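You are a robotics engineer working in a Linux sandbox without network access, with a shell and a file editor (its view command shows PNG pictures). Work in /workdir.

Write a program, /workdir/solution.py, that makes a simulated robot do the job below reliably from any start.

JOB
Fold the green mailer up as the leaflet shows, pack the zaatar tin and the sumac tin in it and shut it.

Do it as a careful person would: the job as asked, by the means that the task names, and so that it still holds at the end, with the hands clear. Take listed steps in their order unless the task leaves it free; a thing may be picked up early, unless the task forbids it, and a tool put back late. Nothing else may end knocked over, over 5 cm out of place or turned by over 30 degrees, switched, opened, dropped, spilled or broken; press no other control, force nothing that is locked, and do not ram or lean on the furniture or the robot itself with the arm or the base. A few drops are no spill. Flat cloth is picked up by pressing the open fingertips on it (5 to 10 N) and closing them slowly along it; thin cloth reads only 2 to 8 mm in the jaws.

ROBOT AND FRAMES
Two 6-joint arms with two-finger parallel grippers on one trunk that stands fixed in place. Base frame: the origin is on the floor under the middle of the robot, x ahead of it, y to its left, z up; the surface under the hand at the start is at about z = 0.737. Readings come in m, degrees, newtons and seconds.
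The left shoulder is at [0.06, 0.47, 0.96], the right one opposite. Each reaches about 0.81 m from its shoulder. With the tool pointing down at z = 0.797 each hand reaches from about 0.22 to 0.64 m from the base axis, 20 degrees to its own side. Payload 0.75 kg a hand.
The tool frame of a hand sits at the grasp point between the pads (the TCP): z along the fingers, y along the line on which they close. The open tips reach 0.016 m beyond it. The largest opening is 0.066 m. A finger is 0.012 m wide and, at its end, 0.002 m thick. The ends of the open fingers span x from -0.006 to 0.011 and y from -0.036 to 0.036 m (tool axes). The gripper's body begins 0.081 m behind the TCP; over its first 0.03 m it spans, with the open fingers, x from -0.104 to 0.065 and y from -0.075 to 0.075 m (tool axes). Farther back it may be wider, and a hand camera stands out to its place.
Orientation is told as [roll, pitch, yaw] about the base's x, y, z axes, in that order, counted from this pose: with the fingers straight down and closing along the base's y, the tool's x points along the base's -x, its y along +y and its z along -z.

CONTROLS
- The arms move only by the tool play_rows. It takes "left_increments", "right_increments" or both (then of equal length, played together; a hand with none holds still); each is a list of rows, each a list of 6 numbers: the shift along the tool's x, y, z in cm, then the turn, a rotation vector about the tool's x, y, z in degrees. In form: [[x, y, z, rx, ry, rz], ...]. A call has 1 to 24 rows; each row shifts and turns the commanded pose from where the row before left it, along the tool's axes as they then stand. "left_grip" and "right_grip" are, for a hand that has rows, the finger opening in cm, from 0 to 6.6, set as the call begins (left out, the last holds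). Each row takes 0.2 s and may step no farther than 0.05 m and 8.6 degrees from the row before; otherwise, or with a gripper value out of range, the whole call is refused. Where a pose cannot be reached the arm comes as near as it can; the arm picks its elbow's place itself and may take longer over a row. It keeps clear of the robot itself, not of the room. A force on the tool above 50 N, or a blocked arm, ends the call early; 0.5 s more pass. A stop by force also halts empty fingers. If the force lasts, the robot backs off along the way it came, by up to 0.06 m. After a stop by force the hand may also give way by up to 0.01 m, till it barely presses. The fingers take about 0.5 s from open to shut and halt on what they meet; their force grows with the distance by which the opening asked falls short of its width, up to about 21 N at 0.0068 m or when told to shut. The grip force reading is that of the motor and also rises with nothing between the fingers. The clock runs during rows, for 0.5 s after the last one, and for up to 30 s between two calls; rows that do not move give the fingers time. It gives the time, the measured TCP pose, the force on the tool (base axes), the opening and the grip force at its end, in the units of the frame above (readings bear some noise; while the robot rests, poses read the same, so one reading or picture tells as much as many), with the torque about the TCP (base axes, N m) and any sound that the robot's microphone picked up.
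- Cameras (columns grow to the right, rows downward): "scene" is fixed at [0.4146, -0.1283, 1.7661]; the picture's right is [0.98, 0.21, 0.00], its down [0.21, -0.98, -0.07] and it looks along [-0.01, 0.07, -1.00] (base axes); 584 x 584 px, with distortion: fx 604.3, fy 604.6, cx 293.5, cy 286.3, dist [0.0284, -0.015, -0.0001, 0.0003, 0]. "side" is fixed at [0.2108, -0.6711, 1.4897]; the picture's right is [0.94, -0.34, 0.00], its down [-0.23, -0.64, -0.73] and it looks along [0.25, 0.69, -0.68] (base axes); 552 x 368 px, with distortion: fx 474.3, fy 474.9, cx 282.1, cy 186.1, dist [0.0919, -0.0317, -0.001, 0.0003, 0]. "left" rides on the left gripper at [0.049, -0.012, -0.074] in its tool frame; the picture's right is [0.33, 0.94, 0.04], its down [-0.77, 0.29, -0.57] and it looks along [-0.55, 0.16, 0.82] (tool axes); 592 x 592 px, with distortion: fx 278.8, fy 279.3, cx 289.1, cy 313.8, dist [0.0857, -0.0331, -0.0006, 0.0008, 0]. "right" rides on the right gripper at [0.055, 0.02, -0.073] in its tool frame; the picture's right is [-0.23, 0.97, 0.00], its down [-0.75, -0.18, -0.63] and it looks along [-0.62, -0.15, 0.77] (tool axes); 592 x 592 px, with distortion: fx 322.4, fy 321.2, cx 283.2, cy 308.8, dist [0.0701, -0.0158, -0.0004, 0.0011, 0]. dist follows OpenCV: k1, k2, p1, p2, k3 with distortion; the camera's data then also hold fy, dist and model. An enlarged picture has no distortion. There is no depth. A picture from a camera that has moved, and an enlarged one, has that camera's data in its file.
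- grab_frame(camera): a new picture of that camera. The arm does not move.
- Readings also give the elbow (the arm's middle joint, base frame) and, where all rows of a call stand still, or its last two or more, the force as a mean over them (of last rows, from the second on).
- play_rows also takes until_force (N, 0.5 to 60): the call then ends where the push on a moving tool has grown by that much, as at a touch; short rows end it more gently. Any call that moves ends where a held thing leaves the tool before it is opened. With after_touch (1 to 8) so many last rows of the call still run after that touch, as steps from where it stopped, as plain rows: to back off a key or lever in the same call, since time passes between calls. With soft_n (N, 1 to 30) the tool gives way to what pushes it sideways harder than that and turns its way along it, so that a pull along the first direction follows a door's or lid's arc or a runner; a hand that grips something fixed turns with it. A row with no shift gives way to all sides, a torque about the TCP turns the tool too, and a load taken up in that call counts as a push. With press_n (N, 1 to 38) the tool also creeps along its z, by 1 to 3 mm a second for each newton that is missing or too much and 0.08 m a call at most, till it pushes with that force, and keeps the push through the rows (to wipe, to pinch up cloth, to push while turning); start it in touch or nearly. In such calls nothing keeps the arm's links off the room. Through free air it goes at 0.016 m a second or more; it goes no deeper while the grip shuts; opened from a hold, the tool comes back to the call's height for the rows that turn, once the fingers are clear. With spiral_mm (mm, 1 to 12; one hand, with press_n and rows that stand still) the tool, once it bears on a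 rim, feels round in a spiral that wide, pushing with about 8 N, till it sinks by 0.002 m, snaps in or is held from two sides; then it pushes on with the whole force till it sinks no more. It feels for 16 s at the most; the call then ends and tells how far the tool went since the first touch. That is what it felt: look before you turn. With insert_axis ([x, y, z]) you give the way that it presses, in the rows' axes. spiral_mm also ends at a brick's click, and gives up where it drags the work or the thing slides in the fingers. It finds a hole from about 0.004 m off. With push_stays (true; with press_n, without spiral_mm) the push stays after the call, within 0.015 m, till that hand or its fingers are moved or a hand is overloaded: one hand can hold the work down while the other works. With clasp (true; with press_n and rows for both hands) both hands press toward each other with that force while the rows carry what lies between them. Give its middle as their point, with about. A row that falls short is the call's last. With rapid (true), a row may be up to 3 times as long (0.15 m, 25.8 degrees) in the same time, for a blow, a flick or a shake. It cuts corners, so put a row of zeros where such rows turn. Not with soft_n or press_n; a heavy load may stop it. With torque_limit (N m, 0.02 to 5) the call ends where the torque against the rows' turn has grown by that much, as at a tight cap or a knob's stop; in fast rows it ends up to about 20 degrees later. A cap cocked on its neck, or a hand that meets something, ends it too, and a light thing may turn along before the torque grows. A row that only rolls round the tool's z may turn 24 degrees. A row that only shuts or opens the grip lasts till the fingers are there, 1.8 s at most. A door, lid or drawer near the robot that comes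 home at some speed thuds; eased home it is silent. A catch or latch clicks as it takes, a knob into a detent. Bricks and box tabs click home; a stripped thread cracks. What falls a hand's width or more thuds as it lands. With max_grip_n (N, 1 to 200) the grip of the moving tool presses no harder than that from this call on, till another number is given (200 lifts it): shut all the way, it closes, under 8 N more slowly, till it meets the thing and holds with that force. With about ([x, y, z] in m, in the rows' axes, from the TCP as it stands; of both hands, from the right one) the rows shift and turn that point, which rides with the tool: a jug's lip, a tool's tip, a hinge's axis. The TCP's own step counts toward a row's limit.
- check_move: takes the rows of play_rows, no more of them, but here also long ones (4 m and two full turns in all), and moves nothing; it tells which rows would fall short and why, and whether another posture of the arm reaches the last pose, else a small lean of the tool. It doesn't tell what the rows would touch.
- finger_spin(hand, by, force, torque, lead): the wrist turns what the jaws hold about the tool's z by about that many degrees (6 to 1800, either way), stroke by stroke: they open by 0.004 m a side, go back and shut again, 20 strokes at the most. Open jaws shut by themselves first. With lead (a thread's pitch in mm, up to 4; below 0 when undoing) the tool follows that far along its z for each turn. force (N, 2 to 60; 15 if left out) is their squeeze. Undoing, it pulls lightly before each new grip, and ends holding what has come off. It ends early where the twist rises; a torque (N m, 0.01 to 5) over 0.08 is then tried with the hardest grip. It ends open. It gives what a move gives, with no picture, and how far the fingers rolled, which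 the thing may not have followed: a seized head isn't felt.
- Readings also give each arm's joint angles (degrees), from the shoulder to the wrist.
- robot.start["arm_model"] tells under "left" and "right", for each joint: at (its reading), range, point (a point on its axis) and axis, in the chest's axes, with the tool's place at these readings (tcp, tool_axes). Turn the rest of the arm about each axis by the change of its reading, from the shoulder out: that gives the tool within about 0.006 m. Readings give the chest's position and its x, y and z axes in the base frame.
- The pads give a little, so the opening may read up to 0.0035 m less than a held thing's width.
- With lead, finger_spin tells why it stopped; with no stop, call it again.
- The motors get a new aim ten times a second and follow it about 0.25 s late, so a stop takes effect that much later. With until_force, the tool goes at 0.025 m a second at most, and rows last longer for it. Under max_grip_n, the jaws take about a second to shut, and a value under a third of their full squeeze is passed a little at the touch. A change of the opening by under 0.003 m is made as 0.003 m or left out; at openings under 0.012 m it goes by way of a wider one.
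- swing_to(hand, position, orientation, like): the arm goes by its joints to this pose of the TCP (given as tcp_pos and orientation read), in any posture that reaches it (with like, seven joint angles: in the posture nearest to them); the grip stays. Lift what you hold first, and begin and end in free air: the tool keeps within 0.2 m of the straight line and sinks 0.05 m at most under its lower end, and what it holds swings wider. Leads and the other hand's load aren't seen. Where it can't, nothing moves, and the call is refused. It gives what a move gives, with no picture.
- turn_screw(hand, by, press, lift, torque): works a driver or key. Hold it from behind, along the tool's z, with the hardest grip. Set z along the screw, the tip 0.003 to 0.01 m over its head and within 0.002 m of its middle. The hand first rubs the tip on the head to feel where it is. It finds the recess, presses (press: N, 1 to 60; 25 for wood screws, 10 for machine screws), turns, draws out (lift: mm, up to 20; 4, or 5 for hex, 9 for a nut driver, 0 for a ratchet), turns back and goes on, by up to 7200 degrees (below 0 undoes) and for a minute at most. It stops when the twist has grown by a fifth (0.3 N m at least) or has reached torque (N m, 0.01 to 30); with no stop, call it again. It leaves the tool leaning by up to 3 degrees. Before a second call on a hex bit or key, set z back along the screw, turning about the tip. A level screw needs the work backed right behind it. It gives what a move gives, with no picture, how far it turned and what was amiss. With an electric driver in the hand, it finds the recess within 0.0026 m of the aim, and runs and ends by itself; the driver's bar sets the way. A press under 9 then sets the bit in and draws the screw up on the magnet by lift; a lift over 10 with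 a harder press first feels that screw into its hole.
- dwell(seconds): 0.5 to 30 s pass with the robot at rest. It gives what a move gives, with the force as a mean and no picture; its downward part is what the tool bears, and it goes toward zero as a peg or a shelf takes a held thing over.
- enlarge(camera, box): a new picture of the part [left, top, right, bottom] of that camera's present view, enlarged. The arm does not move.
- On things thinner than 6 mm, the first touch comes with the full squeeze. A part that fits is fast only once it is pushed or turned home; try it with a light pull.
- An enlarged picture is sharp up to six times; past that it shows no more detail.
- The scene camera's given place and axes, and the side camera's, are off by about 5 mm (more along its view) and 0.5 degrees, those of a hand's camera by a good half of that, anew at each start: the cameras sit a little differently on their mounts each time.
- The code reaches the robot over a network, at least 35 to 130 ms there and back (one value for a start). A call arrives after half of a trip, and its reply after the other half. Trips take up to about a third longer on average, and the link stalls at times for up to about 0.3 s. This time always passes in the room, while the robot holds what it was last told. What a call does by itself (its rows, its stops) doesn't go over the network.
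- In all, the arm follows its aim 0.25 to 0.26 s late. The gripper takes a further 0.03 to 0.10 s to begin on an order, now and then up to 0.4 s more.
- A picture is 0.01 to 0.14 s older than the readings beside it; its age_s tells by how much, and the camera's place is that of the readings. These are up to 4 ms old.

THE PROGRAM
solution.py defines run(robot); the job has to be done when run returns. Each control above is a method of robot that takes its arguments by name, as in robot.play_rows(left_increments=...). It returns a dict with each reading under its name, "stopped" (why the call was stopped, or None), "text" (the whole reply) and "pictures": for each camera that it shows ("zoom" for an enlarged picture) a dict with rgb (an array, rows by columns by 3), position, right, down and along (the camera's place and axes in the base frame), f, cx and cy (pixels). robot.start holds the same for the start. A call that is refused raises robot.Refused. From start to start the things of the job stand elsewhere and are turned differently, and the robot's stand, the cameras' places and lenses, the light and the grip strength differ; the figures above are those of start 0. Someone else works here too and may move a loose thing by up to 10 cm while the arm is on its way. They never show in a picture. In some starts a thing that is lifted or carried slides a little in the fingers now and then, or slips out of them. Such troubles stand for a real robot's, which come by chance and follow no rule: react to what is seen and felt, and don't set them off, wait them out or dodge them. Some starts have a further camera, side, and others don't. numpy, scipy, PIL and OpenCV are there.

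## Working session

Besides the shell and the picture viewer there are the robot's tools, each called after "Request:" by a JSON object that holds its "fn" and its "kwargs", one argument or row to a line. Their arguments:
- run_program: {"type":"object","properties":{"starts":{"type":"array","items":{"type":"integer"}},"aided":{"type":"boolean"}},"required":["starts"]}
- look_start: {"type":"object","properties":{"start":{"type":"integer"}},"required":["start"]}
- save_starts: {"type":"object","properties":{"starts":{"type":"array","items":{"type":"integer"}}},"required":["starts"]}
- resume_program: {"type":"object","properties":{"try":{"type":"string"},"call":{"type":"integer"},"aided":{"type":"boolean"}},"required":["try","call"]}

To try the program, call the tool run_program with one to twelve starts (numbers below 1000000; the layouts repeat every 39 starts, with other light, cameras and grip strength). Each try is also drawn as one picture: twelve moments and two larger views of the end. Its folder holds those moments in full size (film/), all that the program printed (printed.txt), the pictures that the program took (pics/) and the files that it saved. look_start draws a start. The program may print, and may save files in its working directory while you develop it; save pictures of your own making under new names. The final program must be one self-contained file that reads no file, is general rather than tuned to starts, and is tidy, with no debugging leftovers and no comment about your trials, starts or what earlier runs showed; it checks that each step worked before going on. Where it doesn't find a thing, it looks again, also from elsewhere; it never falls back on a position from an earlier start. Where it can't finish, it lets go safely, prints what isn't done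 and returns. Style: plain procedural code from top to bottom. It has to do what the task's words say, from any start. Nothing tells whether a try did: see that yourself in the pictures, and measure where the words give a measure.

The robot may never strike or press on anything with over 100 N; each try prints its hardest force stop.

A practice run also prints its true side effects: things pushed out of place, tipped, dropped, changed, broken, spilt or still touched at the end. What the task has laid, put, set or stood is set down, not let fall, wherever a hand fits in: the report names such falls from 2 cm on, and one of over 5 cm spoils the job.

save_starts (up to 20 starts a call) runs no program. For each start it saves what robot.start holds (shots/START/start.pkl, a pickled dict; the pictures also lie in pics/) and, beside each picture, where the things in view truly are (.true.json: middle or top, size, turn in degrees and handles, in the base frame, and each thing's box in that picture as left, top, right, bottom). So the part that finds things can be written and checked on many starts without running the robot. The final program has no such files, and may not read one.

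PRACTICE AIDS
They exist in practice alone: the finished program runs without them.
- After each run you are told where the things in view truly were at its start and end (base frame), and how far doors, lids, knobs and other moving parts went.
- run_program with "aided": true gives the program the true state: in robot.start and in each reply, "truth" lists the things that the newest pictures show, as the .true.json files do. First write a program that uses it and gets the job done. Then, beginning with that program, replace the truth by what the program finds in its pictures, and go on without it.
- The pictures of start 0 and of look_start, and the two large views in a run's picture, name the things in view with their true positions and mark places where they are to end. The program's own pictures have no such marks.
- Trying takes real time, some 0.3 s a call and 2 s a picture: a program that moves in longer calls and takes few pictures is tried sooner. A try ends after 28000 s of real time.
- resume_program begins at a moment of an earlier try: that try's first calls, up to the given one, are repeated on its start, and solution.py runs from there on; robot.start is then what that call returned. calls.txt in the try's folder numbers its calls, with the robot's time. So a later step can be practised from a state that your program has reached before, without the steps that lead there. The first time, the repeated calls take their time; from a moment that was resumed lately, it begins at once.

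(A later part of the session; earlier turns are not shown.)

Request:
{"fn": "run_program", "kwargs": {
  "starts": [24,33,2,17,0,5,13,22,27,30],
  "aided": true
}}

```text
start 24: the program ran to its end; ended at 1214 s after 1089 calls; force stops 0; side effects: tin board was pushed out of place; picture: runs/078_start24/film.png
truly, at the start (base frame, m): green mailer middle [0.341, -0.036, 0.748], turned -39.0 degrees; zaatar tin middle [0.26, 0.318, 0.771], turned -7.0 degrees; green mailer inside top [0.343, -0.033, 0.75], turned -39.0 degrees; sumac tin middle [0.225, 0.217, 0.771], turned 160.0 degrees; spray bottle middle [0.479, 0.541, 0.881], turned 80.0 degrees; green mailer front wall middle [0.287, -0.104, 0.748], turned to 0.0 degrees (shut 90.0, open 0.0); green mailer left front ear middle [0.197, -0.03, 0.748], turned to -0.0 degrees (shut 90.0, open 0.0); green mailer left outer wall middle [0.246, 0.039, 0.748], turned to -0.0 degrees (shut 90.0, open 0.0); narrow beech board middle [0.243, 0.253, 0.752], turned -25.0 degrees; green mailer left wall top middle [0.222, 0.059, 0.748], turned to 0.0 degrees (shut 90.0, open 0.0); green mailer left lid wing middle [0.369, 0.162, 0.748], turned to 0.0 degrees (shut 90.0, open 0.0); green mailer back wall middle [0.395, 0.031, 0.748], turned to -0.0 degrees (shut 90.0, open 0.0); green mailer right front ear middle [0.378, -0.175, 0.748], turned to -0.0 degrees (shut 90.0, open 0.0); green mailer tuck flap middle [0.499, 0.161, 0.748], turned to -0.0 degrees (shut 90.0, open 0.0); green mailer left inner wall middle [0.199, 0.078, 0.748], turned to 0.0 degrees (shut 90.0, open 0.0); green mailer right outer wall middle [0.435, -0.112, 0.748], turned to -0.0 degrees (shut 90.0, open 0.0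)
truly, at the end (base frame, m): green mailer middle [0.374, -0.011, 0.748], turned -93.0 degrees; zaatar tin middle [0.379, -0.049, 0.764], turned -64.0 degrees; green mailer right wall top middle [0.369, -0.101, 0.803], turned to 90.4 degrees (shut 90.0, open 0.0); green mailer right back ear middle [0.401, -0.103, 0.774], turned to 89.5 degrees (shut 90.0, open 0.0); green mailer left wall top middle [0.379, 0.079, 0.803], turned to 87.2 degrees (shut 90.0, open 0.0); green mailer right lid wing middle [0.369, -0.093, 0.781], turned to 88.8 degrees (shut 90.0, open 0.0); green mailer right outer wall middle [0.368, -0.105, 0.776], turned to 89.5 degrees (shut 90.0, open 0.0); green mailer right inner wall middle [0.369, -0.097, 0.776], turned to 88.8 degrees (shut 90.0, open 0.0); green mailer left lid wing middle [0.378, 0.071, 0.781], turned to 88.8 degrees (shut 90.0, open 0.0); green mailer left front ear middle [0.346, 0.081, 0.775], turned to 89.5 degrees (shut 90.0, open 0.0); green mailer left outer wall middle [0.379, 0.082, 0.776], turned to 89.5 degrees (shut 90.0, open 0.0); green mailer left inner wall middle [0.379, 0.075, 0.776], turned to 92.1 degrees (shut 90.0, open 0.0); green mailer back wall middle [0.432, -0.015, 0.776], turned to 91.2 degrees (shut 90.0, open 0.0); green mailer right front ear middle [0.335, -0.099, 0.775], turned to 89.5 degrees (shut 90.0, open 0.0); green mailer left back ear middle [0.412, 0.077, 0.774], turned to 89.5 degrees (shut 90.0, open 0.0); green mailer lid middle [0.374, -0.011, 0.801], turned to 91.1 degrees (shut 90.0, open 0.0)
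truly, parts that move: green mailer front wall turns from 90 (shut) to 0 (open) degrees: 0 at the start, 0 to 90.5 on the way, 89.2 at the end; green mailer left front ear turns from 90 (shut) to 0 (open) degrees: -0 at the start, -0 to 172 on the way, 89.5 at the end; green mailer left outer wall turns from 90 (shut) to 0 (open) degrees: -0 at the start, -1.8 to 90.5 on the way, 89.5 at the end; green mailer left wall top turns from 90 (shut) to 0 (open) degrees: 0 at the start, -0.9 to 88.3 on the way, 87.2 at the end; green mailer left lid wing turns from 90 (shut) to 0 (open) degrees: 0 at the start, 0 to 101.6 on the way, 88.8 at the end; green mailer back wall turns from 90 (shut) to 0 (open) degrees: -0 at the start, -0.1 to 92.3 on the way, 91.2 at the end; green mailer right front ear turns from 90 (shut) to 0 (open) degrees: -0 at the start, -0 to 172 on the way, 89.5 at the end; green mailer tuck flap turns from 90 (shut) to 0 (open) degrees: -0 at the start, -0.8 to 122.8 on the way, 88.4 at the end
FAIL t 737.8 the card does not come off the table lift_side_wall:1489 lift_panel:1411
FAIL t 868.7 the side wall fell back lift_side_wall:1491
FAIL t 1213.4 the lid sprang open close_lid:1545

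start 33: the program ran to its end; ended at 1181 s after 1016 calls; force stops 0; side effects: none; picture: runs/078_start33/film.png
truly, at the start (base frame, m): green mailer middle [0.305, -0.34, 0.747], turned -100.0 degrees; zaatar tin middle [0.368, 0.038, 0.771], turned 174.0 degrees; green mailer inside top [0.309, -0.341, 0.748], turned -100.0 degrees; sumac tin middle [0.367, -0.05, 0.771], turned -137.0 degrees; narrow beech board middle [0.377, -0.019, 0.751], turned 164.0 degrees; green mailer left inner wall middle [0.337, -0.161, 0.747], turned to 0.0 degrees (shut 90.0, open 0.0); green mailer left wall top middle [0.332, -0.191, 0.747], turned to 0.0 degrees (shut 90.0, open 0.0); green mailer left front ear middle [0.241, -0.211, 0.747], turned to -0.0 degrees (shut 90.0, open 0.0); green mailer left outer wall middle [0.326, -0.221, 0.747], turned to -0.0 degrees (shut 90.0, open 0.0); green mailer right outer wall middle [0.284, -0.459, 0.747], turned to -0.0 degrees (shut 90.0, open 0.0); green mailer right wall top middle [0.278, -0.49, 0.747], turned to 0.0 degrees (shut 90.0, open 0.0); green mailer right back ear middle [0.368, -0.469, 0.747], turned to 0.0 degrees (shut 90.0, open 0.0); green mailer right inner wall middle [0.273, -0.519, 0.747], turned to 0.0 degrees (shut 90.0, open 0.0); green mailer right front ear middle [0.201, -0.439, 0.747], turned to -0.0 degrees (shut 90.0, open 0.0); green mailer left back ear middle [0.409, -0.241, 0.747], turned to 0.0 degrees (shut 90.0, open 0.0); green mailer back wall middle [0.39, -0.355, 0.747], turned to -0.0 degrees (shut 90.0, open 0.0)
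truly, at the end (base frame, m): green mailer middle [0.364, -0.268, 0.747], turned -90.0 degrees; zaatar tin middle [0.376, -0.318, 0.763], turned 133.0 degrees; green mailer inside top [0.368, -0.268, 0.748], turned -90.0 degrees; sumac tin middle [0.372, -0.218, 0.763], turned 177.0 degrees; green mailer right wall top middle [0.365, -0.358, 0.802], turned to 85.8 degrees (shut 90.0, open 0.0); green mailer right lid wing middle [0.365, -0.35, 0.78], turned to 88.8 degrees (shut 90.0, open 0.0); green mailer right front ear middle [0.332, -0.358, 0.773], turned to 89.5 degrees (shut 90.0, open 0.0); green mailer right inner wall middle [0.365, -0.354, 0.775], turned to 93.4 degrees (shut 90.0, open 0.0); green mailer right outer wall middle [0.365, -0.361, 0.775], turned to 89.5 degrees (shut 90.0, open 0.0); green mailer lid middle [0.365, -0.268, 0.8], turned to 91.0 degrees (shut 90.0, open 0.0); green mailer right back ear middle [0.398, -0.357, 0.773], turned to 89.5 degrees (shut 90.0, open 0.0); green mailer front wall middle [0.305, -0.268, 0.774], turned to 89.2 degrees (shut 90.0, open 0.0); green mailer tuck flap middle [0.308, -0.268, 0.773], turned to 88.5 degrees (shut 90.0, open 0.0); green mailer back wall middle [0.423, -0.267, 0.775], turned to 91.2 degrees (shut 90.0, open 0.0); green mailer left wall top middle [0.364, -0.177, 0.802], turned to 92.9 degrees (shut 90.0, open 0.0); green mailer left lid wing middle [0.363, -0.185, 0.78], turned to 88.8 degrees (shut 90.0, open 0.0)
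truly, parts that move: green mailer left inner wall turns from 90 (shut) to 0 (open) degrees: 0 at the start, 0 to 110.2 on the way, 86.3 at the end; green mailer left wall top turns from 90 (shut) to 0 (open) degrees: 0 at the start, -0.3 to 94.9 on the way, 92.9 at the end; green mailer left front ear turns from 90 (shut) to 0 (open) degrees: -0 at the start, -0 to 172 on the way, 89.5 at the end; green mailer left outer wall turns from 90 (shut) to 0 (open) degrees: -0 at the start, -1.5 to 90.5 on the way, 89.5 at the end; green mailer right outer wall turns from 90 (shut) to 0 (open) degrees: -0 at the start, -0.1 to 92 on the way, 89.5 at the end; green mailer right wall top turns from 90 (shut) to 0 (open) degrees: 0 at the start, -0.1 to 91.4 on the way, 85.8 at the end; green mailer right back ear turns from 90 (shut) to 0 (open) degrees: 0 at the start, -1.3 to 168.4 on the way, 89.5 at the end; green mailer right inner wall turns from 90 (shut) to 0 (open) degrees: 0 at the start, 0 to 110.5 on the way, 93.4 at the end

start 2: the program ran to its end; ended at 721 s after 571 calls; force stops 0; side effects: tin board was pushed out of place; parcel front is still touched; picture: runs/078_start2/film.png
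truly, at the start (base frame, m): green mailer middle [0.238, -0.083, 0.74], turned -77.0 degrees; zaatar tin middle [0.281, 0.164, 0.762], turned 154.0 degrees; green mailer inside top [0.242, -0.082, 0.741], turned -77.0 degrees; sumac tin middle [0.377, 0.149, 0.762], turned 38.0 degrees; narrow beech board middle [0.324, 0.178, 0.744], turned -97.0 degrees; green mailer left back ear middle [0.295, 0.05, 0.74], turned to 0.0 degrees (shut 90.0, open 0.0); green mailer left lid wing middle [0.384, 0.056, 0.74], turned to 0.0 degrees (shut 90.0, open 0.0); green mailer left inner wall middle [0.197, 0.095, 0.74], turned to 0.0 degrees (shut 90.0, open 0.0); green mailer right back ear middle [0.347, -0.176, 0.74], turned to 0.0 degrees (shut 90.0, open 0.0); green mailer left wall top middle [0.204, 0.065, 0.74], turned to 0.0 degrees (shut 90.0, open 0.0); green mailer back wall middle [0.323, -0.063, 0.74], turned to -0.0 degrees (shut 90.0, open 0.0); green mailer left outer wall middle [0.211, 0.035, 0.74], turned to -0.0 degrees (shut 90.0, open 0.0); green mailer right outer wall middle [0.265, -0.2, 0.74], turned to -0.0 degrees (shut 90.0, open 0.0); green mailer right lid wing middle [0.43, -0.143, 0.74], turned to 0.0 degrees (shut 90.0, open 0.0); green mailer right wall top middle [0.272, -0.231, 0.74], turned to 0.0 degrees (shut 90.0, open 0.0); green mailer lid middle [0.405, -0.044, 0.74], turned to -0.0 degrees (shut 90.0, open 0.0)
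truly, at the end (base frame, m): green mailer middle [0.395, -0.025, 0.74], turned -91.0 degrees; zaatar tin middle [0.285, 0.259, 0.762], turned 162.0 degrees; green mailer inside top [0.399, -0.025, 0.742], turned -91.0 degrees; sumac tin middle [0.382, 0.257, 0.762], turned 46.0 degrees; green mailer right front ear middle [0.339, -0.113, 0.777], turned to 91.0 degrees (shut 90.0, open 0.0); green mailer front wall middle [0.32, -0.023, 0.762], turned to 52.7 degrees (shut 90.0, open 0.0); green mailer right outer wall middle [0.393, -0.137, 0.76], turned to 46.4 degrees (shut 90.0, open 0.0); green mailer right wall top middle [0.392, -0.157, 0.783], turned to 19.2 degrees (shut 90.0, open 0.0); green mailer right inner wall middle [0.392, -0.16, 0.813], turned to 22.9 degrees (shut 90.0, open 0.0); green mailer left front ear middle [0.343, 0.07, 0.777], turned to 82.4 degrees (shut 90.0, open 0.0); green mailer right back ear middle [0.44, -0.118, 0.775], turned to 84.1 degrees (shut 90.0, open 0.0); green mailer left lid wing middle [0.505, 0.075, 0.843], turned to 1.4 degrees (shut 90.0, open 0.0); green mailer left back ear middle [0.444, 0.065, 0.775], turned to 88.3 degrees (shut 90.0, open 0.0); green mailer left wall top middle [0.399, 0.127, 0.741], turned to -0.3 degrees (shut 90.0, open 0.0); green mailer left outer wall middle [0.398, 0.096, 0.741], turned to 0.7 degrees (shut 90.0, open 0.0); green mailer back wall middle [0.466, -0.027, 0.765], turned to 64.7 degrees (shut 90.0, open 0.0)
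truly, parts that move: green mailer left back ear turns from 90 (shut) to 0 (open) degrees: 0 at the start, -1.4 to 168.8 on the way, 88.3 at the end; green mailer left lid wing turns from 90 (shut) to 0 (open) degrees: 0 at the start, 0 to 2.1 on the way, 1.4 at the end; green mailer left inner wall turns from 90 (shut) to 0 (open) degrees: 0 at the start, 0 to 0.5 on the way, 0.3 at the end; green mailer right back ear turns from 90 (shut) to 0 (open) degrees: 0 at the start, -1.3 to 160.9 on the way, 84.1 at the end; green mailer left wall top turns from 90 (shut) to 0 (open) degrees: 0 at the start, -0.3 to 0.1 on the way, -0.3 at the end; green mailer back wall turns from 90 (shut) to 0 (open) degrees: -0 at the start, -0 to 92.3 on the way, 64.7 at the end; green mailer left outer wall turns from 90 (shut) to 0 (open) degrees: -0 at the start, -0.7 to 0.9 on the way, 0.7 at the end; green mailer right outer wall turns from 90 (shut) to 0 (open) degrees: -0 at the start, -0 to 91.4 on the way, 46.4 at the end
FAIL t 648.2 stopped in row 11 (right hand): the arm was blocked (hand on something outside); the commanded pose is now the lock_side_wall:1505 iron_top:1217
FAIL t 685.9 right hand would fall short: row 7, 8, 9, 10, 11, 12, 13, 14, 15, 16, 17, 18, 19, 20, 21, 22, 23, 24 (row 7: j lock_side_wall:1499 hold_front:1123
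FAIL t 721.0 right hand would fall short: row 7, 8, 9, 10, 11, 12, 13, 14, 15, 16, 17, 18, 19, 20, 21, 22, 23, 24 (row 7: j lock_side_wall:1499 hold_front:1123

start 17: the program ran to its end; ended at 310 s after 391 calls; force stops 0; side effects: none; picture: runs/078_start17/film.png
truly, at the start (base frame, m): green mailer middle [0.304, 0.02, 0.733], turned -49.0 degrees; zaatar tin middle [0.228, 0.294, 0.755], turned -81.0 degrees; green mailer inside top [0.307, 0.023, 0.734], turned -49.0 degrees; sumac tin middle [0.294, 0.312, 0.755], turned 126.0 degrees; green mailer front wall middle [0.239, -0.036, 0.733], turned to 0.0 degrees (shut 90.0, open 0.0); green mailer back wall middle [0.37, 0.077, 0.733], turned to -0.0 degrees (shut 90.0, open 0.0); green mailer right outer wall middle [0.384, -0.071, 0.733], turned to -0.0 degrees (shut 90.0, open 0.0); lunch carrier frame middle [0.454, 0.588, 0.826], turned -172.0 degrees; green mailer right front ear middle [0.316, -0.123, 0.733], turned to -0.0 degrees (shut 90.0, open 0.0); green mailer left outer wall middle [0.225, 0.112, 0.733], turned to -0.0 degrees (shut 90.0, open 0.0); green mailer left front ear middle [0.164, 0.052, 0.733], turned to -0.0 degrees (shut 90.0, open 0.0); green mailer right wall top middle [0.404, -0.094, 0.733], turned to 0.0 degrees (shut 90.0, open 0.0); green mailer right back ear middle [0.445, -0.011, 0.733], turned to 0.0 degrees (shut 90.0, open 0.0); narrow beech board middle [0.27, 0.296, 0.736], turned -80.0 degrees; green mailer left wall top middle [0.205, 0.135, 0.733], turned to 0.0 degrees (shut 90.0, open 0.0); green mailer left back ear middle [0.293, 0.164, 0.733], turned to 0.0 degrees (shut 90.0, open 0.0)
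truly, at the end (base frame, m): green mailer middle [0.304, 0.02, 0.733], turned -49.0 degrees; zaatar tin middle [0.221, 0.295, 0.756], turned -81.0 degrees; green mailer inside top [0.307, 0.023, 0.734], turned -49.0 degrees; sumac tin middle [0.287, 0.348, 0.756], turned 139.0 degrees; narrow beech board middle [0.27, 0.296, 0.736], turned -80.0 degrees; green mailer left lid wing middle [0.368, 0.211, 0.733], turned to 0.0 degrees (shut 90.0, open 0.0); green mailer left back ear middle [0.293, 0.164, 0.733], turned to 0.0 degrees (shut 90.0, open 0.0); green mailer lid middle [0.434, 0.133, 0.733], turned to -0.0 degrees (shut 90.0, open 0.0); green mailer tuck flap middle [0.495, 0.186, 0.733], turned to -0.0 degrees (shut 90.0, open 0.0); green mailer left inner wall middle [0.185, 0.158, 0.733], turned to 0.0 degrees (shut 90.0, open 0.0); green mailer left wall top middle [0.205, 0.135, 0.733], turned to 0.0 degrees (shut 90.0, open 0.0); green mailer left outer wall middle [0.225, 0.112, 0.733], turned to -0.0 degrees (shut 90.0, open 0.0); green mailer back wall middle [0.37, 0.077, 0.733], turned to -0.0 degrees (shut 90.0, open 0.0); green mailer right lid wing middle [0.502, 0.057, 0.733], turned to 0.0 degrees (shut 90.0, open 0.0); green mailer left front ear middle [0.164, 0.052, 0.733], turned to -0.0 degrees (shut 90.0, open 0.0); green mailer right back ear middle [0.445, -0.011, 0.733], turned to 0.0 degrees (shut 90.0, open 0.0)
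truly, parts that move: green mailer front wall turns from 90 (shut) to 0 (open) degrees: 0 at the start, 0 to 0 on the way, 0 at the end; green mailer back wall turns from 90 (shut) to 0 (open) degrees: -0 at the start, -0 to -0 on the way, -0 at the end; green mailer right outer wall turns from 90 (shut) to 0 (open) degrees: -0 at the start, -0 to -0 on the way, -0 at the end; green mailer right front ear turns from 90 (shut) to 0 (open) degrees: -0 at the start, -0 to -0 on the way, -0 at the end; green mailer left outer wall turns from 90 (shut) to 0 (open) degrees: -0 at the start, -0 to -0 on the way, -0 at the end; green mailer left front ear turns from 90 (shut) to 0 (open) degrees: -0 at the start, -0 to -0 on the way, -0 at the end; green mailer right wall top turns from 90 (shut) to 0 (open) degrees: 0 at the start, 0 to 0 on the way, 0 at the end; green mailer right back ear turns from 90 (shut) to 0 (open) degrees: 0 at the start, 0 to 0 on the way, 0 at the end
FAIL t 104.8 the board does not slide aside make_room:940 clear_board:897
FAIL t 206.9 the board does not slide aside make_room:940 clear_board:897
FAIL t 309.7 the board does not slide aside make_room:940 clear_board:897

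start 0: the program ran to its end; ended at 1099 s after 1013 calls; force stops 0; side effects: none; picture: runs/078_start0/film.png
truly, at the start (base frame, m): green mailer middle [0.394, -0.146, 0.738], turned -92.0 degrees; zaatar tin middle [0.451, 0.133, 0.761], turned -29.0 degrees; green mailer inside top [0.398, -0.146, 0.74], turned -92.0 degrees; sumac tin middle [0.351, 0.147, 0.761], turned 118.0 degrees; narrow beech board middle [0.412, 0.132, 0.741], turned -78.0 degrees; green mailer left inner wall middle [0.401, 0.036, 0.738], turned to 0.0 degrees (shut 90.0, open 0.0); green mailer left wall top middle [0.4, 0.006, 0.738], turned to 0.0 degrees (shut 90.0, open 0.0); green mailer left outer wall middle [0.398, -0.025, 0.738], turned to -0.0 degrees (shut 90.0, open 0.0); green mailer left front ear middle [0.313, -0.027, 0.738], turned to -0.0 degrees (shut 90.0, open 0.0); green mailer left back ear middle [0.483, -0.034, 0.738], turned to 0.0 degrees (shut 90.0, open 0.0); green mailer right outer wall middle [0.389, -0.267, 0.738], turned to -0.0 degrees (shut 90.0, open 0.0); green mailer right front ear middle [0.304, -0.259, 0.738], turned to -0.0 degrees (shut 90.0, open 0.0); green mailer right wall top middle [0.388, -0.298, 0.738], turned to 0.0 degrees (shut 90.0, open 0.0); green mailer front wall middle [0.308, -0.143, 0.738], turned to 0.0 degrees (shut 90.0, open 0.0); green mailer right inner wall middle [0.387, -0.328, 0.738], turned to 0.0 degrees (shut 90.0, open 0.0); green mailer right back ear middle [0.475, -0.265, 0.738], turned to 0.0 degrees (shut 90.0, open 0.0)
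truly, at the end (base frame, m): green mailer middle [0.369, -0.078, 0.738], turned -93.0 degrees; zaatar tin middle [0.375, -0.118, 0.754], turned -103.0 degrees; sumac tin middle [0.382, -0.043, 0.754], turned 43.0 degrees; green mailer right wall top middle [0.364, -0.168, 0.793], turned to 88.3 degrees (shut 90.0, open 0.0); green mailer right outer wall middle [0.363, -0.171, 0.766], turned to 89.5 degrees (shut 90.0, open 0.0); green mailer right lid wing middle [0.364, -0.16, 0.771], turned to 88.8 degrees (shut 90.0, open 0.0); green mailer right inner wall middle [0.364, -0.164, 0.766], turned to 90.9 degrees (shut 90.0, open 0.0); green mailer right back ear middle [0.396, -0.17, 0.764], turned to 89.5 degrees (shut 90.0, open 0.0); narrow beech board middle [0.406, 0.134, 0.741], turned -97.0 degrees; green mailer lid middle [0.369, -0.078, 0.791], turned to 91.1 degrees (shut 90.0, open 0.0); green mailer front wall middle [0.309, -0.075, 0.765], turned to 89.2 degrees (shut 90.0, open 0.0); green mailer tuck flap middle [0.312, -0.075, 0.764], turned to 88.4 degrees (shut 90.0, open 0.0); green mailer back wall middle [0.427, -0.081, 0.766], turned to 91.2 degrees (shut 90.0, open 0.0); green mailer left wall top middle [0.374, 0.012, 0.793], turned to 91.0 degrees (shut 90.0, open 0.0); green mailer left front ear middle [0.34, 0.014, 0.765], turned to 89.5 degrees (shut 90.0, open 0.0); green mailer left outer wall middle [0.374, 0.015, 0.766], turned to 89.5 degrees (shut 90.0, open 0.0)
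truly, parts that move: green mailer left inner wall turns from 90 (shut) to 0 (open) degrees: 0 at the start, 0 to 109.3 on the way, 88.3 at the end; green mailer left wall top turns from 90 (shut) to 0 (open) degrees: 0 at the start, -0.3 to 99.5 on the way, 91 at the end; green mailer left outer wall turns from 90 (shut) to 0 (open) degrees: -0 at the start, -1 to 90.5 on the way, 89.5 at the end; green mailer left front ear turns from 90 (shut) to 0 (open) degrees: -0 at the start, -0 to 172 on the way, 89.5 at the end; green mailer left back ear turns from 90 (shut) to 0 (open) degrees: 0 at the start, -1.4 to 162.2 on the way, 89.5 at the end; green mailer right outer wall turns from 90 (shut) to 0 (open) degrees: -0 at the start, -0 to 92 on the way, 89.5 at the end; green mailer right front ear turns from 90 (shut) to 0 (open) degrees: -0 at the start, -0 to 172 on the way, 89.5 at the end; green mailer right wall top turns from 90 (shut) to 0 (open) degrees: 0 at the start, -0.2 to 91.4 on the way, 88.3 at the end

start 5: the program ran to its end; ended at 1185 s after 1022 calls; force stops 0; side effects: none; picture: runs/078_start5/film.png
truly, at the start (base frame, m): green mailer middle [0.318, -0.14, 0.739], turned -99.0 degrees; zaatar tin middle [0.408, 0.142, 0.762], turned -111.0 degrees; green mailer inside top [0.322, -0.14, 0.741], turned -99.0 degrees; sumac tin middle [0.508, 0.14, 0.762], turned -85.0 degrees; green mailer right back ear middle [0.384, -0.267, 0.739], turned to 0.0 degrees (shut 90.0, open 0.0); green mailer right outer wall middle [0.299, -0.259, 0.739], turned to -0.0 degrees (shut 90.0, open 0.0); green mailer back wall middle [0.404, -0.153, 0.739], turned to -0.0 degrees (shut 90.0, open 0.0); green mailer right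 wall top middle [0.295, -0.29, 0.739], turned to 0.0 degrees (shut 90.0, open 0.0); green mailer right lid wing middle [0.473, -0.267, 0.739], turned to 0.0 degrees (shut 90.0, open 0.0); green mailer right inner wall middle [0.29, -0.319, 0.739], turned to 0.0 degrees (shut 90.0, open 0.0); green mailer lid middle [0.488, -0.166, 0.739], turned to -0.0 degrees (shut 90.0, open 0.0); green mailer right front ear middle [0.216, -0.241, 0.739], turned to -0.0 degrees (shut 90.0, open 0.0); green mailer left inner wall middle [0.347, 0.04, 0.739], turned to 0.0 degrees (shut 90.0, open 0.0); green mailer front wall middle [0.233, -0.126, 0.739], turned to -0.0 degrees (shut 90.0, open 0.0); green mailer left wall top middle [0.342, 0.011, 0.739], turned to 0.0 degrees (shut 90.0, open 0.0); narrow beech board middle [0.474, 0.146, 0.743], turned -106.0 degrees
truly, at the end (base frame, m): green mailer middle [0.357, -0.066, 0.739], turned -92.0 degrees; zaatar tin middle [0.369, -0.104, 0.756], turned -173.0 degrees; green mailer inside top [0.361, -0.066, 0.741], turned -92.0 degrees; sumac tin middle [0.367, -0.026, 0.756], turned -149.0 degrees; green mailer right wall top middle [0.354, -0.156, 0.794], turned to 91.1 degrees (shut 90.0, open 0.0); green mailer right outer wall middle [0.354, -0.159, 0.767], turned to 89.5 degrees (shut 90.0, open 0.0); green mailer right lid wing middle [0.354, -0.148, 0.772], turned to 88.8 degrees (shut 90.0, open 0.0); green mailer right inner wall middle [0.354, -0.152, 0.767], turned to 88.1 degrees (shut 90.0, open 0.0); green mailer right back ear middle [0.386, -0.157, 0.765], turned to 89.5 degrees (shut 90.0, open 0.0); narrow beech board middle [0.479, 0.159, 0.743], turned -109.0 degrees; green mailer lid middle [0.357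, -0.066, 0.792], turned to 91.0 degrees (shut 90.0, open 0.0); green mailer front wall middle [0.297, -0.064, 0.767], turned to 89.1 degrees (shut 90.0, open 0.0); green mailer tuck flap middle [0.3, -0.064, 0.766], turned to 88.6 degrees (shut 90.0, open 0.0); green mailer back wall middle [0.415, -0.068, 0.767], turned to 91.3 degrees (shut 90.0, open 0.0); green mailer left wall top middle [0.36, 0.025, 0.794], turned to 93.5 degrees (shut 90.0, open 0.0); green mailer left outer wall middle [0.36, 0.028, 0.767], turned to 89.5 degrees (shut 90.0, open 0.0)
truly, parts that move: green mailer right back ear turns from 90 (shut) to 0 (open) degrees: 0 at the start, -1.3 to 169.6 on the way, 89.5 at the end; green mailer right outer wall turns from 90 (shut) to 0 (open) degrees: -0 at the start, -0 to 94.4 on the way, 89.5 at the end; green mailer back wall turns from 90 (shut) to 0 (open) degrees: -0 at the start, -0 to 92.3 on the way, 91.3 at the end; green mailer right wall top turns from 90 (shut) to 0 (open) degrees: 0 at the start, -2.8 to 91.6 on the way, 91.1 at the end; green mailer right lid wing turns from 90 (shut) to 0 (open) degrees: 0 at the start, -1 to 100.2 on the way, 88.8 at the end; green mailer right inner wall turns from 90 (shut) to 0 (open) degrees: 0 at the start, 0 to 109.6 on the way, 88.1 at the end; green mailer lid turns from 90 (shut) to 0 (open) degrees: -0 at the start, -1.9 to 91 on the way, 91 at the end; green mailer right front ear turns from 90 (shut) to 0 (open) degrees: -0 at the start, -0 to 172 on the way, 89.5 at the end

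start 13: the program ran to its end; ended at 827 s after 757 calls; force stops 0; side effects: tin board was pushed out of place; parcel right inner is still touched; picture: runs/078_start13/film.png
truly, at the start (base frame, m): green mailer middle [0.345, -0.273, 0.742], turned -85.0 degrees; zaatar tin middle [0.43, 0.032, 0.765], turned -124.0 degrees; green mailer inside top [0.349, -0.273, 0.743], turned -85.0 degrees; sumac tin middle [0.327, 0.077, 0.765], turned -110.0 degrees; green mailer right back ear middle [0.44, -0.382, 0.742], turned to 0.0 degrees (shut 90.0, open 0.0); green mailer right outer wall middle [0.355, -0.394, 0.742], turned to -0.0 degrees (shut 90.0, open 0.0); green mailer right wall top middle [0.357, -0.425, 0.742], turned to 0.0 degrees (shut 90.0, open 0.0); green mailer right inner wall middle [0.36, -0.455, 0.742], turned to 0.0 degrees (shut 90.0, open 0.0); green mailer back wall middle [0.432, -0.267, 0.742], turned to -0.0 degrees (shut 90.0, open 0.0); green mailer right lid wing middle [0.526, -0.361, 0.742], turned to 0.0 degrees (shut 90.0, open 0.0); green mailer right front ear middle [0.27, -0.396, 0.742], turned to -0.0 degrees (shut 90.0, open 0.0); green mailer lid middle [0.516, -0.26, 0.742], turned to -0.0 degrees (shut 90.0, open 0.0); green mailer front wall middle [0.259, -0.28, 0.742], turned to 0.0 degrees (shut 90.0, open 0.0); narrow beech board middle [0.383, 0.055, 0.745], turned -85.0 degrees; green mailer left inner wall middle [0.331, -0.092, 0.742], turned to 0.0 degrees (shut 90.0, open 0.0); green mailer left wall top middle [0.333, -0.122, 0.742], turned to 0.0 degrees (shut 90.0, open 0.0)
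truly, at the end (base frame, m): green mailer middle [0.386, -0.052, 0.742], turned -89.0 degrees; zaatar tin middle [0.428, 0.283, 0.765], turned -109.0 degrees; green mailer inside top [0.39, -0.051, 0.743], turned -89.0 degrees; sumac tin middle [0.317, 0.301, 0.765], turned -95.0 degrees; green mailer right front ear middle [0.333, -0.123, 0.773], turned to 136.6 degrees (shut 90.0, open 0.0); green mailer front wall middle [0.315, -0.052, 0.766], turned to 64.1 degrees (shut 90.0, open 0.0); green mailer right inner wall middle [0.387, -0.12, 0.798], turned to 68.8 degrees (shut 90.0, open 0.0); green mailer right wall top middle [0.387, -0.149, 0.799], turned to 36.9 degrees (shut 90.0, open 0.0); green mailer right outer wall middle [0.387, -0.148, 0.769], turned to 84.0 degrees (shut 90.0, open 0.0); green mailer right back ear middle [0.436, -0.121, 0.771], turned to 139.7 degrees (shut 90.0, open 0.0); green mailer back wall middle [0.452, -0.051, 0.768], turned to 75.5 degrees (shut 90.0, open 0.0); green mailer left lid wing middle [0.473, 0.051, 0.852], turned to 0.0 degrees (shut 90.0, open 0.0); green mailer left front ear middle [0.338, 0.039, 0.777], turned to 87.5 degrees (shut 90.0, open 0.0); green mailer lid middle [0.474, -0.051, 0.85], turned to -0.5 degrees (shut 90.0, open 0.0); green mailer left back ear middle [0.426, 0.042, 0.774], turned to 83.5 degrees (shut 90.0, open 0.0); green mailer right lid wing middle [0.475, -0.153, 0.852], turned to 1.3 degrees (shut 90.0, open 0.0)
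truly, parts that move: green mailer right back ear turns from 90 (shut) to 0 (open) degrees: 0 at the start, -1.3 to 166.9 on the way, 139.7 at the end; green mailer right outer wall turns from 90 (shut) to 0 (open) degrees: -0 at the start, -0 to 94.4 on the way, 84 at the end; green mailer right wall top turns from 90 (shut) to 0 (open) degrees: 0 at the start, -0.1 to 98 on the way, 36.9 at the end; green mailer right inner wall turns from 90 (shut) to 0 (open) degrees: 0 at the start, 0 to 102.5 on the way, 68.8 at the end; green mailer back wall turns from 90 (shut) to 0 (open) degrees: -0 at the start, -0 to 92.3 on the way, 75.5 at the end; green mailer right lid wing turns from 90 (shut) to 0 (open) degrees: 0 at the start, -0.6 to 7 on the way, 1.3 at the end; green mailer right front ear turns from 90 (shut) to 0 (open) degrees: -0 at the start, -0 to 172 on the way, 136.6 at the end; green mailer lid turns from 90 (shut) to 0 (open) degrees: -0 at the start, -3.2 to 13.8 on the way, -0.5 at the end
FAIL t 743.8 the fingers missed the card lift_side_wall:1487 keep_front:1465 hold_front:1122 pinch:1079
FAIL t 780.6 the fingers missed the card lift_side_wall:1487 keep_front:1465 hold_front:1122 pinch:1079
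FAIL t 826.9 the fingers missed the card lift_side_wall:1487 keep_front:1465 hold_front:1122 pinch:1079

start 22: the program ran to its end; ended at 856 s after 815 calls; force stops 0; side effects: tin board was pushed out of place; picture: runs/078_start22/film.png
truly, at the start (base frame, m): green mailer middle [0.337, -0.294, 0.742], turned -96.0 degrees; zaatar tin middle [0.349, -0.023, 0.765], turned 43.0 degrees; green mailer inside top [0.341, -0.294, 0.744], turned -96.0 degrees; sumac tin middle [0.458, -0.005, 0.765], turned -46.0 degrees; green mailer left inner wall middle [0.354, -0.112, 0.742], turned to 0.0 degrees (shut 90.0, open 0.0); narrow beech board middle [0.416, 0.007, 0.746], turned -79.0 degrees; green mailer left wall top middle [0.351, -0.143, 0.742], turned to 0.0 degrees (shut 90.0, open 0.0); green mailer left front ear middle [0.263, -0.17, 0.742], turned to -0.0 degrees (shut 90.0, open 0.0); green mailer left outer wall middle [0.348, -0.173, 0.742], turned to -0.0 degrees (shut 90.0, open 0.0); green mailer right back ear middle [0.41, -0.417, 0.742], turned to 0.0 degrees (shut 90.0, open 0.0); green mailer right wall top middle [0.322, -0.445, 0.742], turned to 0.0 degrees (shut 90.0, open 0.0); green mailer right outer wall middle [0.325, -0.414, 0.742], turned to -0.0 degrees (shut 90.0, open 0.0); green mailer right inner wall middle [0.319, -0.475, 0.742], turned to 0.0 degrees (shut 90.0, open 0.0); green mailer left back ear middle [0.433, -0.187, 0.742], turned to 0.0 degrees (shut 90.0, open 0.0); green mailer right lid wing middle [0.499, -0.412, 0.742], turned to 0.0 degrees (shut 90.0, open 0.0); green mailer right front ear middle [0.241, -0.401, 0.742], turned to -0.0 degrees (shut 90.0, open 0.0)
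truly, at the end (base frame, m): green mailer middle [0.377, 0.003, 0.742], turned -93.0 degrees; zaatar tin middle [0.351, 0.246, 0.765], turned 61.0 degrees; green mailer inside top [0.381, 0.002, 0.744], turned -93.0 degrees; sumac tin middle [0.449, 0.296, 0.765], turned -29.0 degrees; green mailer left lid wing middle [0.441, 0.102, 0.856], turned to -0.2 degrees (shut 90.0, open 0.0); green mailer right lid wing middle [0.432, -0.102, 0.856], turned to 1.3 degrees (shut 90.0, open 0.0); green mailer left wall top middle [0.381, 0.093, 0.797], turned to 93.7 degrees (shut 90.0, open 0.0); green mailer tuck flap middle [0.437, 0.0, 0.936], turned to 0.2 degrees (shut 90.0, open 0.0); green mailer right wall top middle [0.372, -0.087, 0.798], turned to 82.4 degrees (shut 90.0, open 0.0); green mailer lid middle [0.437, 0.0, 0.855], turned to 0.0 degrees (shut 90.0, open 0.0); green mailer left outer wall middle [0.381, 0.096, 0.77], turned to 89.5 degrees (shut 90.0, open 0.0); green mailer left inner wall middle [0.38, 0.089, 0.77], turned to 85.5 degrees (shut 90.0, open 0.0); green mailer left front ear middle [0.348, 0.094, 0.769], turned to 89.5 degrees (shut 90.0, open 0.0); green mailer left back ear middle [0.414, 0.091, 0.769], turned to 89.5 degrees (shut 90.0, open 0.0); green mailer right outer wall middle [0.372, -0.091, 0.77], turned to 89.5 degrees (shut 90.0, open 0.0); green mailer right inner wall middle [0.373, -0.084, 0.771], turned to 96.8 degrees (shut 90.0, open 0.0)
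truly, parts that move: green mailer left inner wall turns from 90 (shut) to 0 (open) degrees: 0 at the start, 0 to 106.3 on the way, 85.5 at the end; green mailer left wall top turns from 90 (shut) to 0 (open) degrees: 0 at the start, -0.3 to 99.4 on the way, 93.7 at the end; green mailer left front ear turns from 90 (shut) to 0 (open) degrees: -0 at the start, -0 to 172 on the way, 89.5 at the end; green mailer left outer wall turns from 90 (shut) to 0 (open) degrees: -0 at the start, -0.6 to 90.5 on the way, 89.5 at the end; green mailer right back ear turns from 90 (shut) to 0 (open) degrees: 0 at the start, -0.6 to 162.5 on the way, 89.5 at the end; green mailer right wall top turns from 90 (shut) to 0 (open) degrees: 0 at the start, -0.1 to 98.6 on the way, 82.4 at the end; green mailer right outer wall turns from 90 (shut) to 0 (open) degrees: -0 at the start, -0 to 91.3 on the way, 89.5 at the end; green mailer right inner wall turns from 90 (shut) to 0 (open) degrees: 0 at the start, 0 to 110.5 on the way, 96.8 at the end
Stopped: it found no way there; nothing moved. Not done: bringing the box to the middle, packing the zaatar tin

start 27: the program ran to its end; ended at 690 s after 570 calls; force stops 0; side effects: none; picture: runs/078_start27/film.png
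truly, at the start (base frame, m): green mailer middle [0.327, -0.068, 0.741], turned -85.0 degrees; zaatar tin middle [0.282, 0.284, 0.764], turned -113.0 degrees; green mailer inside top [0.331, -0.067, 0.742], turned -85.0 degrees; sumac tin middle [0.355, 0.295, 0.764], turned 153.0 degrees; green mailer front wall middle [0.241, -0.075, 0.741], turned to 0.0 degrees (shut 90.0, open 0.0); narrow beech board middle [0.328, 0.286, 0.744], turned 80.0 degrees; green mailer left outer wall middle [0.317, 0.053, 0.741], turned to -0.0 degrees (shut 90.0, open 0.0); green mailer left front ear middle [0.233, 0.041, 0.741], turned to -0.0 degrees (shut 90.0, open 0.0); green mailer back wall middle [0.414, -0.061, 0.741], turned to -0.0 degrees (shut 90.0, open 0.0); green mailer left wall top middle [0.315, 0.084, 0.741], turned to 0.0 degrees (shut 90.0, open 0.0); green mailer right front ear middle [0.252, -0.19, 0.741], turned to -0.0 degrees (shut 90.0, open 0.0); green mailer right outer wall middle [0.337, -0.188, 0.741], turned to -0.0 degrees (shut 90.0, open 0.0); green mailer left back ear middle [0.403, 0.055, 0.741], turned to 0.0 degrees (shut 90.0, open 0.0); green mailer left inner wall middle [0.312, 0.114, 0.741], turned to 0.0 degrees (shut 90.0, open 0.0); green mailer right wall top middle [0.34, -0.219, 0.741], turned to 0.0 degrees (shut 90.0, open 0.0); green mailer right back ear middle [0.422, -0.176, 0.741], turned to 0.0 degrees (shut 90.0, open 0.0)
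truly, at the end (base frame, m): green mailer middle [0.38, -0.036, 0.741], turned -89.0 degrees; zaatar tin middle [0.282, 0.284, 0.764], turned -113.0 degrees; green mailer inside top [0.384, -0.036, 0.742], turned -89.0 degrees; sumac tin middle [0.355, 0.295, 0.764], turned 153.0 degrees; green mailer right front ear middle [0.33, -0.128, 0.777], turned to 89.3 degrees (shut 90.0, open 0.0); green mailer front wall middle [0.306, -0.038, 0.763], turned to 55.2 degrees (shut 90.0, open 0.0); green mailer right inner wall middle [0.382, -0.14, 0.799], turned to 61.4 degrees (shut 90.0, open 0.0); green mailer right outer wall middle [0.383, -0.148, 0.762], turned to 48.8 degrees (shut 90.0, open 0.0); green mailer right wall top middle [0.383, -0.166, 0.786], turned to 47.4 degrees (shut 90.0, open 0.0); green mailer left lid wing middle [0.48, 0.068, 0.846], turned to 0.5 degrees (shut 90.0, open 0.0); green mailer left front ear middle [0.326, 0.053, 0.777], turned to 87.4 degrees (shut 90.0, open 0.0); green mailer left back ear middle [0.423, 0.057, 0.775], turned to 85.2 degrees (shut 90.0, open 0.0); green mailer right back ear middle [0.427, -0.127, 0.775], turned to 86.9 degrees (shut 90.0, open 0.0); green mailer left wall top middle [0.377, 0.115, 0.741], turned to -0.3 degrees (shut 90.0, open 0.0); green mailer left outer wall middle [0.377, 0.085, 0.741], turned to 0.3 degrees (shut 90.0, open 0.0); green mailer left inner wall middle [0.376, 0.146, 0.741], turned to 0.3 degrees (shut 90.0, open 0.0)
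truly, parts that move: green mailer front wall turns from 90 (shut) to 0 (open) degrees: 0 at the start, 0 to 91.9 on the way, 55.2 at the end; green mailer left outer wall turns from 90 (shut) to 0 (open) degrees: -0 at the start, -1 to 0.4 on the way, 0.3 at the end; green mailer left front ear turns from 90 (shut) to 0 (open) degrees: -0 at the start, -0 to 172 on the way, 87.4 at the end; green mailer back wall turns from 90 (shut) to 0 (open) degrees: -0 at the start, -0 to 92.3 on the way, 84.6 at the end; green mailer left wall top turns from 90 (shut) to 0 (open) degrees: 0 at the start, -0.4 to 0.2 on the way, -0.3 at the end; green mailer right front ear turns from 90 (shut) to 0 (open) degrees: -0 at the start, -0 to 172 on the way, 89.3 at the end; green mailer right outer wall turns from 90 (shut) to 0 (open) degrees: -0 at the start, -0 to 92.1 on the way, 48.8 at the end; green mailer left back ear turns from 90 (shut) to 0 (open) degrees: 0 at the start, -1.8 to 162.9 on the way, 85.2 at the end
FAIL t 625.4 the tabs did not catch lock_side_wall:1508
FAIL t 652.9 right hand would fall short: row 1, 5, 6, 7 (row 1: joint 6 at its end (1 is at the shoulder); short by 0.008  lock_side_wall:1499 hold_front:1122 pinch:1077
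FAIL t 690.0 right hand would fall short: row 1, 5, 6, 7 (row 1: joint 6 at its end (1 is at the shoulder); short by 0.007  lock_side_wall:1499 hold_front:1122 pinch:1077

start 30: the program ran to its end; ended at 1340 s after 1143 calls; force stops 0; side effects: tin board was pushed out of place; picture: runs/078_start30/film.png
truly, at the start (base frame, m): green mailer middle [0.329, -0.273, 0.736], turned -103.0 degrees; zaatar tin middle [0.321, 0.085, 0.76], turned -26.0 degrees; green mailer inside top [0.333, -0.274, 0.738], turned -103.0 degrees; sumac tin middle [0.425, 0.053, 0.76], turned 80.0 degrees; green mailer right back ear middle [0.387, -0.405, 0.736], turned to 0.0 degrees (shut 90.0, open 0.0); green mailer back wall middle [0.414, -0.293, 0.736], turned to -0.0 degrees (shut 90.0, open 0.0); green mailer right outer wall middle [0.302, -0.391, 0.736], turned to -0.0 degrees (shut 90.0, open 0.0); green mailer right wall top middle [0.295, -0.421, 0.736], turned to 0.0 degrees (shut 90.0, open 0.0); green mailer right lid wing middle [0.475, -0.411, 0.736], turned to 0.0 degrees (shut 90.0, open 0.0); green mailer right inner wall middle [0.289, -0.451, 0.736], turned to 0.0 degrees (shut 90.0, open 0.0); green mailer lid middle [0.497, -0.312, 0.736], turned to -0.0 degrees (shut 90.0, open 0.0); green mailer right front ear middle [0.22, -0.367, 0.736], turned to -0.0 degrees (shut 90.0, open 0.0); green mailer front wall middle [0.245, -0.254, 0.736], turned to 0.0 degrees (shut 90.0, open 0.0); green mailer left back ear middle [0.438, -0.179, 0.736], turned to 0.0 degrees (shut 90.0, open 0.0); green mailer left outer wall middle [0.356, -0.155, 0.736], turned to -0.0 degrees (shut 90.0, open 0.0); green mailer left lid wing middle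 [0.521, -0.212, 0.736], turned to 0.0 degrees (shut 90.0, open 0.0)
truly, at the end (base frame, m): green mailer middle [0.333, 0.088, 0.736], turned -125.0 degrees; zaatar tin middle [0.325, 0.047, 0.753], turned -115.0 degrees; green mailer inside top [0.337, 0.086, 0.738], turned -125.0 degrees; sumac tin middle [0.364, 0.113, 0.753], turned -10.0 degrees; green mailer left lid wing middle [0.421, 0.144, 0.849], turned to 47.8 degrees (shut 90.0, open 0.0); green mailer right lid wing middle [0.311, -0.011, 0.849], turned to 53.5 degrees (shut 90.0, open 0.0); green mailer left wall top middle [0.385, 0.162, 0.791], turned to 94.9 degrees (shut 90.0, open 0.0); green mailer left outer wall middle [0.387, 0.165, 0.764], turned to 89.5 degrees (shut 90.0, open 0.0); green mailer left inner wall middle [0.383, 0.159, 0.764], turned to 84.3 degrees (shut 90.0, open 0.0); green mailer left front ear middle [0.358, 0.181, 0.763], turned to 89.5 degrees (shut 90.0, open 0.0); green mailer right back ear middle [0.309, -0.004, 0.763], turned to 89.5 degrees (shut 90.0, open 0.0); green mailer lid middle [0.378, 0.057, 0.849], turned to 5.3 degrees (shut 90.0, open 0.0); green mailer tuck flap middle [0.355, 0.073, 0.909], turned to 76.7 degrees (shut 90.0, open 0.0); green mailer right wall top middle [0.282, 0.015, 0.791], turned to 95.0 degrees (shut 90.0, open 0.0); narrow beech board middle [0.368, 0.284, 0.74], turned -102.0 degrees; green mailer right outer wall middle [0.28, 0.012, 0.764], turned to 89.5 degrees (shut 90.0, open 0.0)
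truly, parts that move: green mailer right back ear turns from 90 (shut) to 0 (open) degrees: 0 at the start, -1.3 to 162.3 on the way, 89.5 at the end; green mailer back wall turns from 90 (shut) to 0 (open) degrees: -0 at the start, -0 to 92.3 on the way, 89.5 at the end; green mailer right outer wall turns from 90 (shut) to 0 (open) degrees: -0 at the start, -0 to 91.1 on the way, 89.5 at the end; green mailer right wall top turns from 90 (shut) to 0 (open) degrees: 0 at the start, -0.4 to 99 on the way, 95 at the end; green mailer right lid wing turns from 90 (shut) to 0 (open) degrees: 0 at the start, -0.7 to 99.6 on the way, 53.5 at the end; green mailer right inner wall turns from 90 (shut) to 0 (open) degrees: 0 at the start, -0.4 to 110.3 on the way, 84.3 at the end; green mailer lid turns from 90 (shut) to 0 (open) degrees: -0 at the start, -2.1 to 68.6 on the way, 5.3 at the end; green mailer right front ear turns from 90 (shut) to 0 (open) degrees: -0 at the start, -0 to 172 on the way, 89.5 at the end
FAIL t 1204.0 the lid sprang open close_lid:1545
FAIL t 1267.3 the lid sprang open close_lid:1545
FAIL t 1338.0 the mailer does not look as it should close_lid:1545 look:1005
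```

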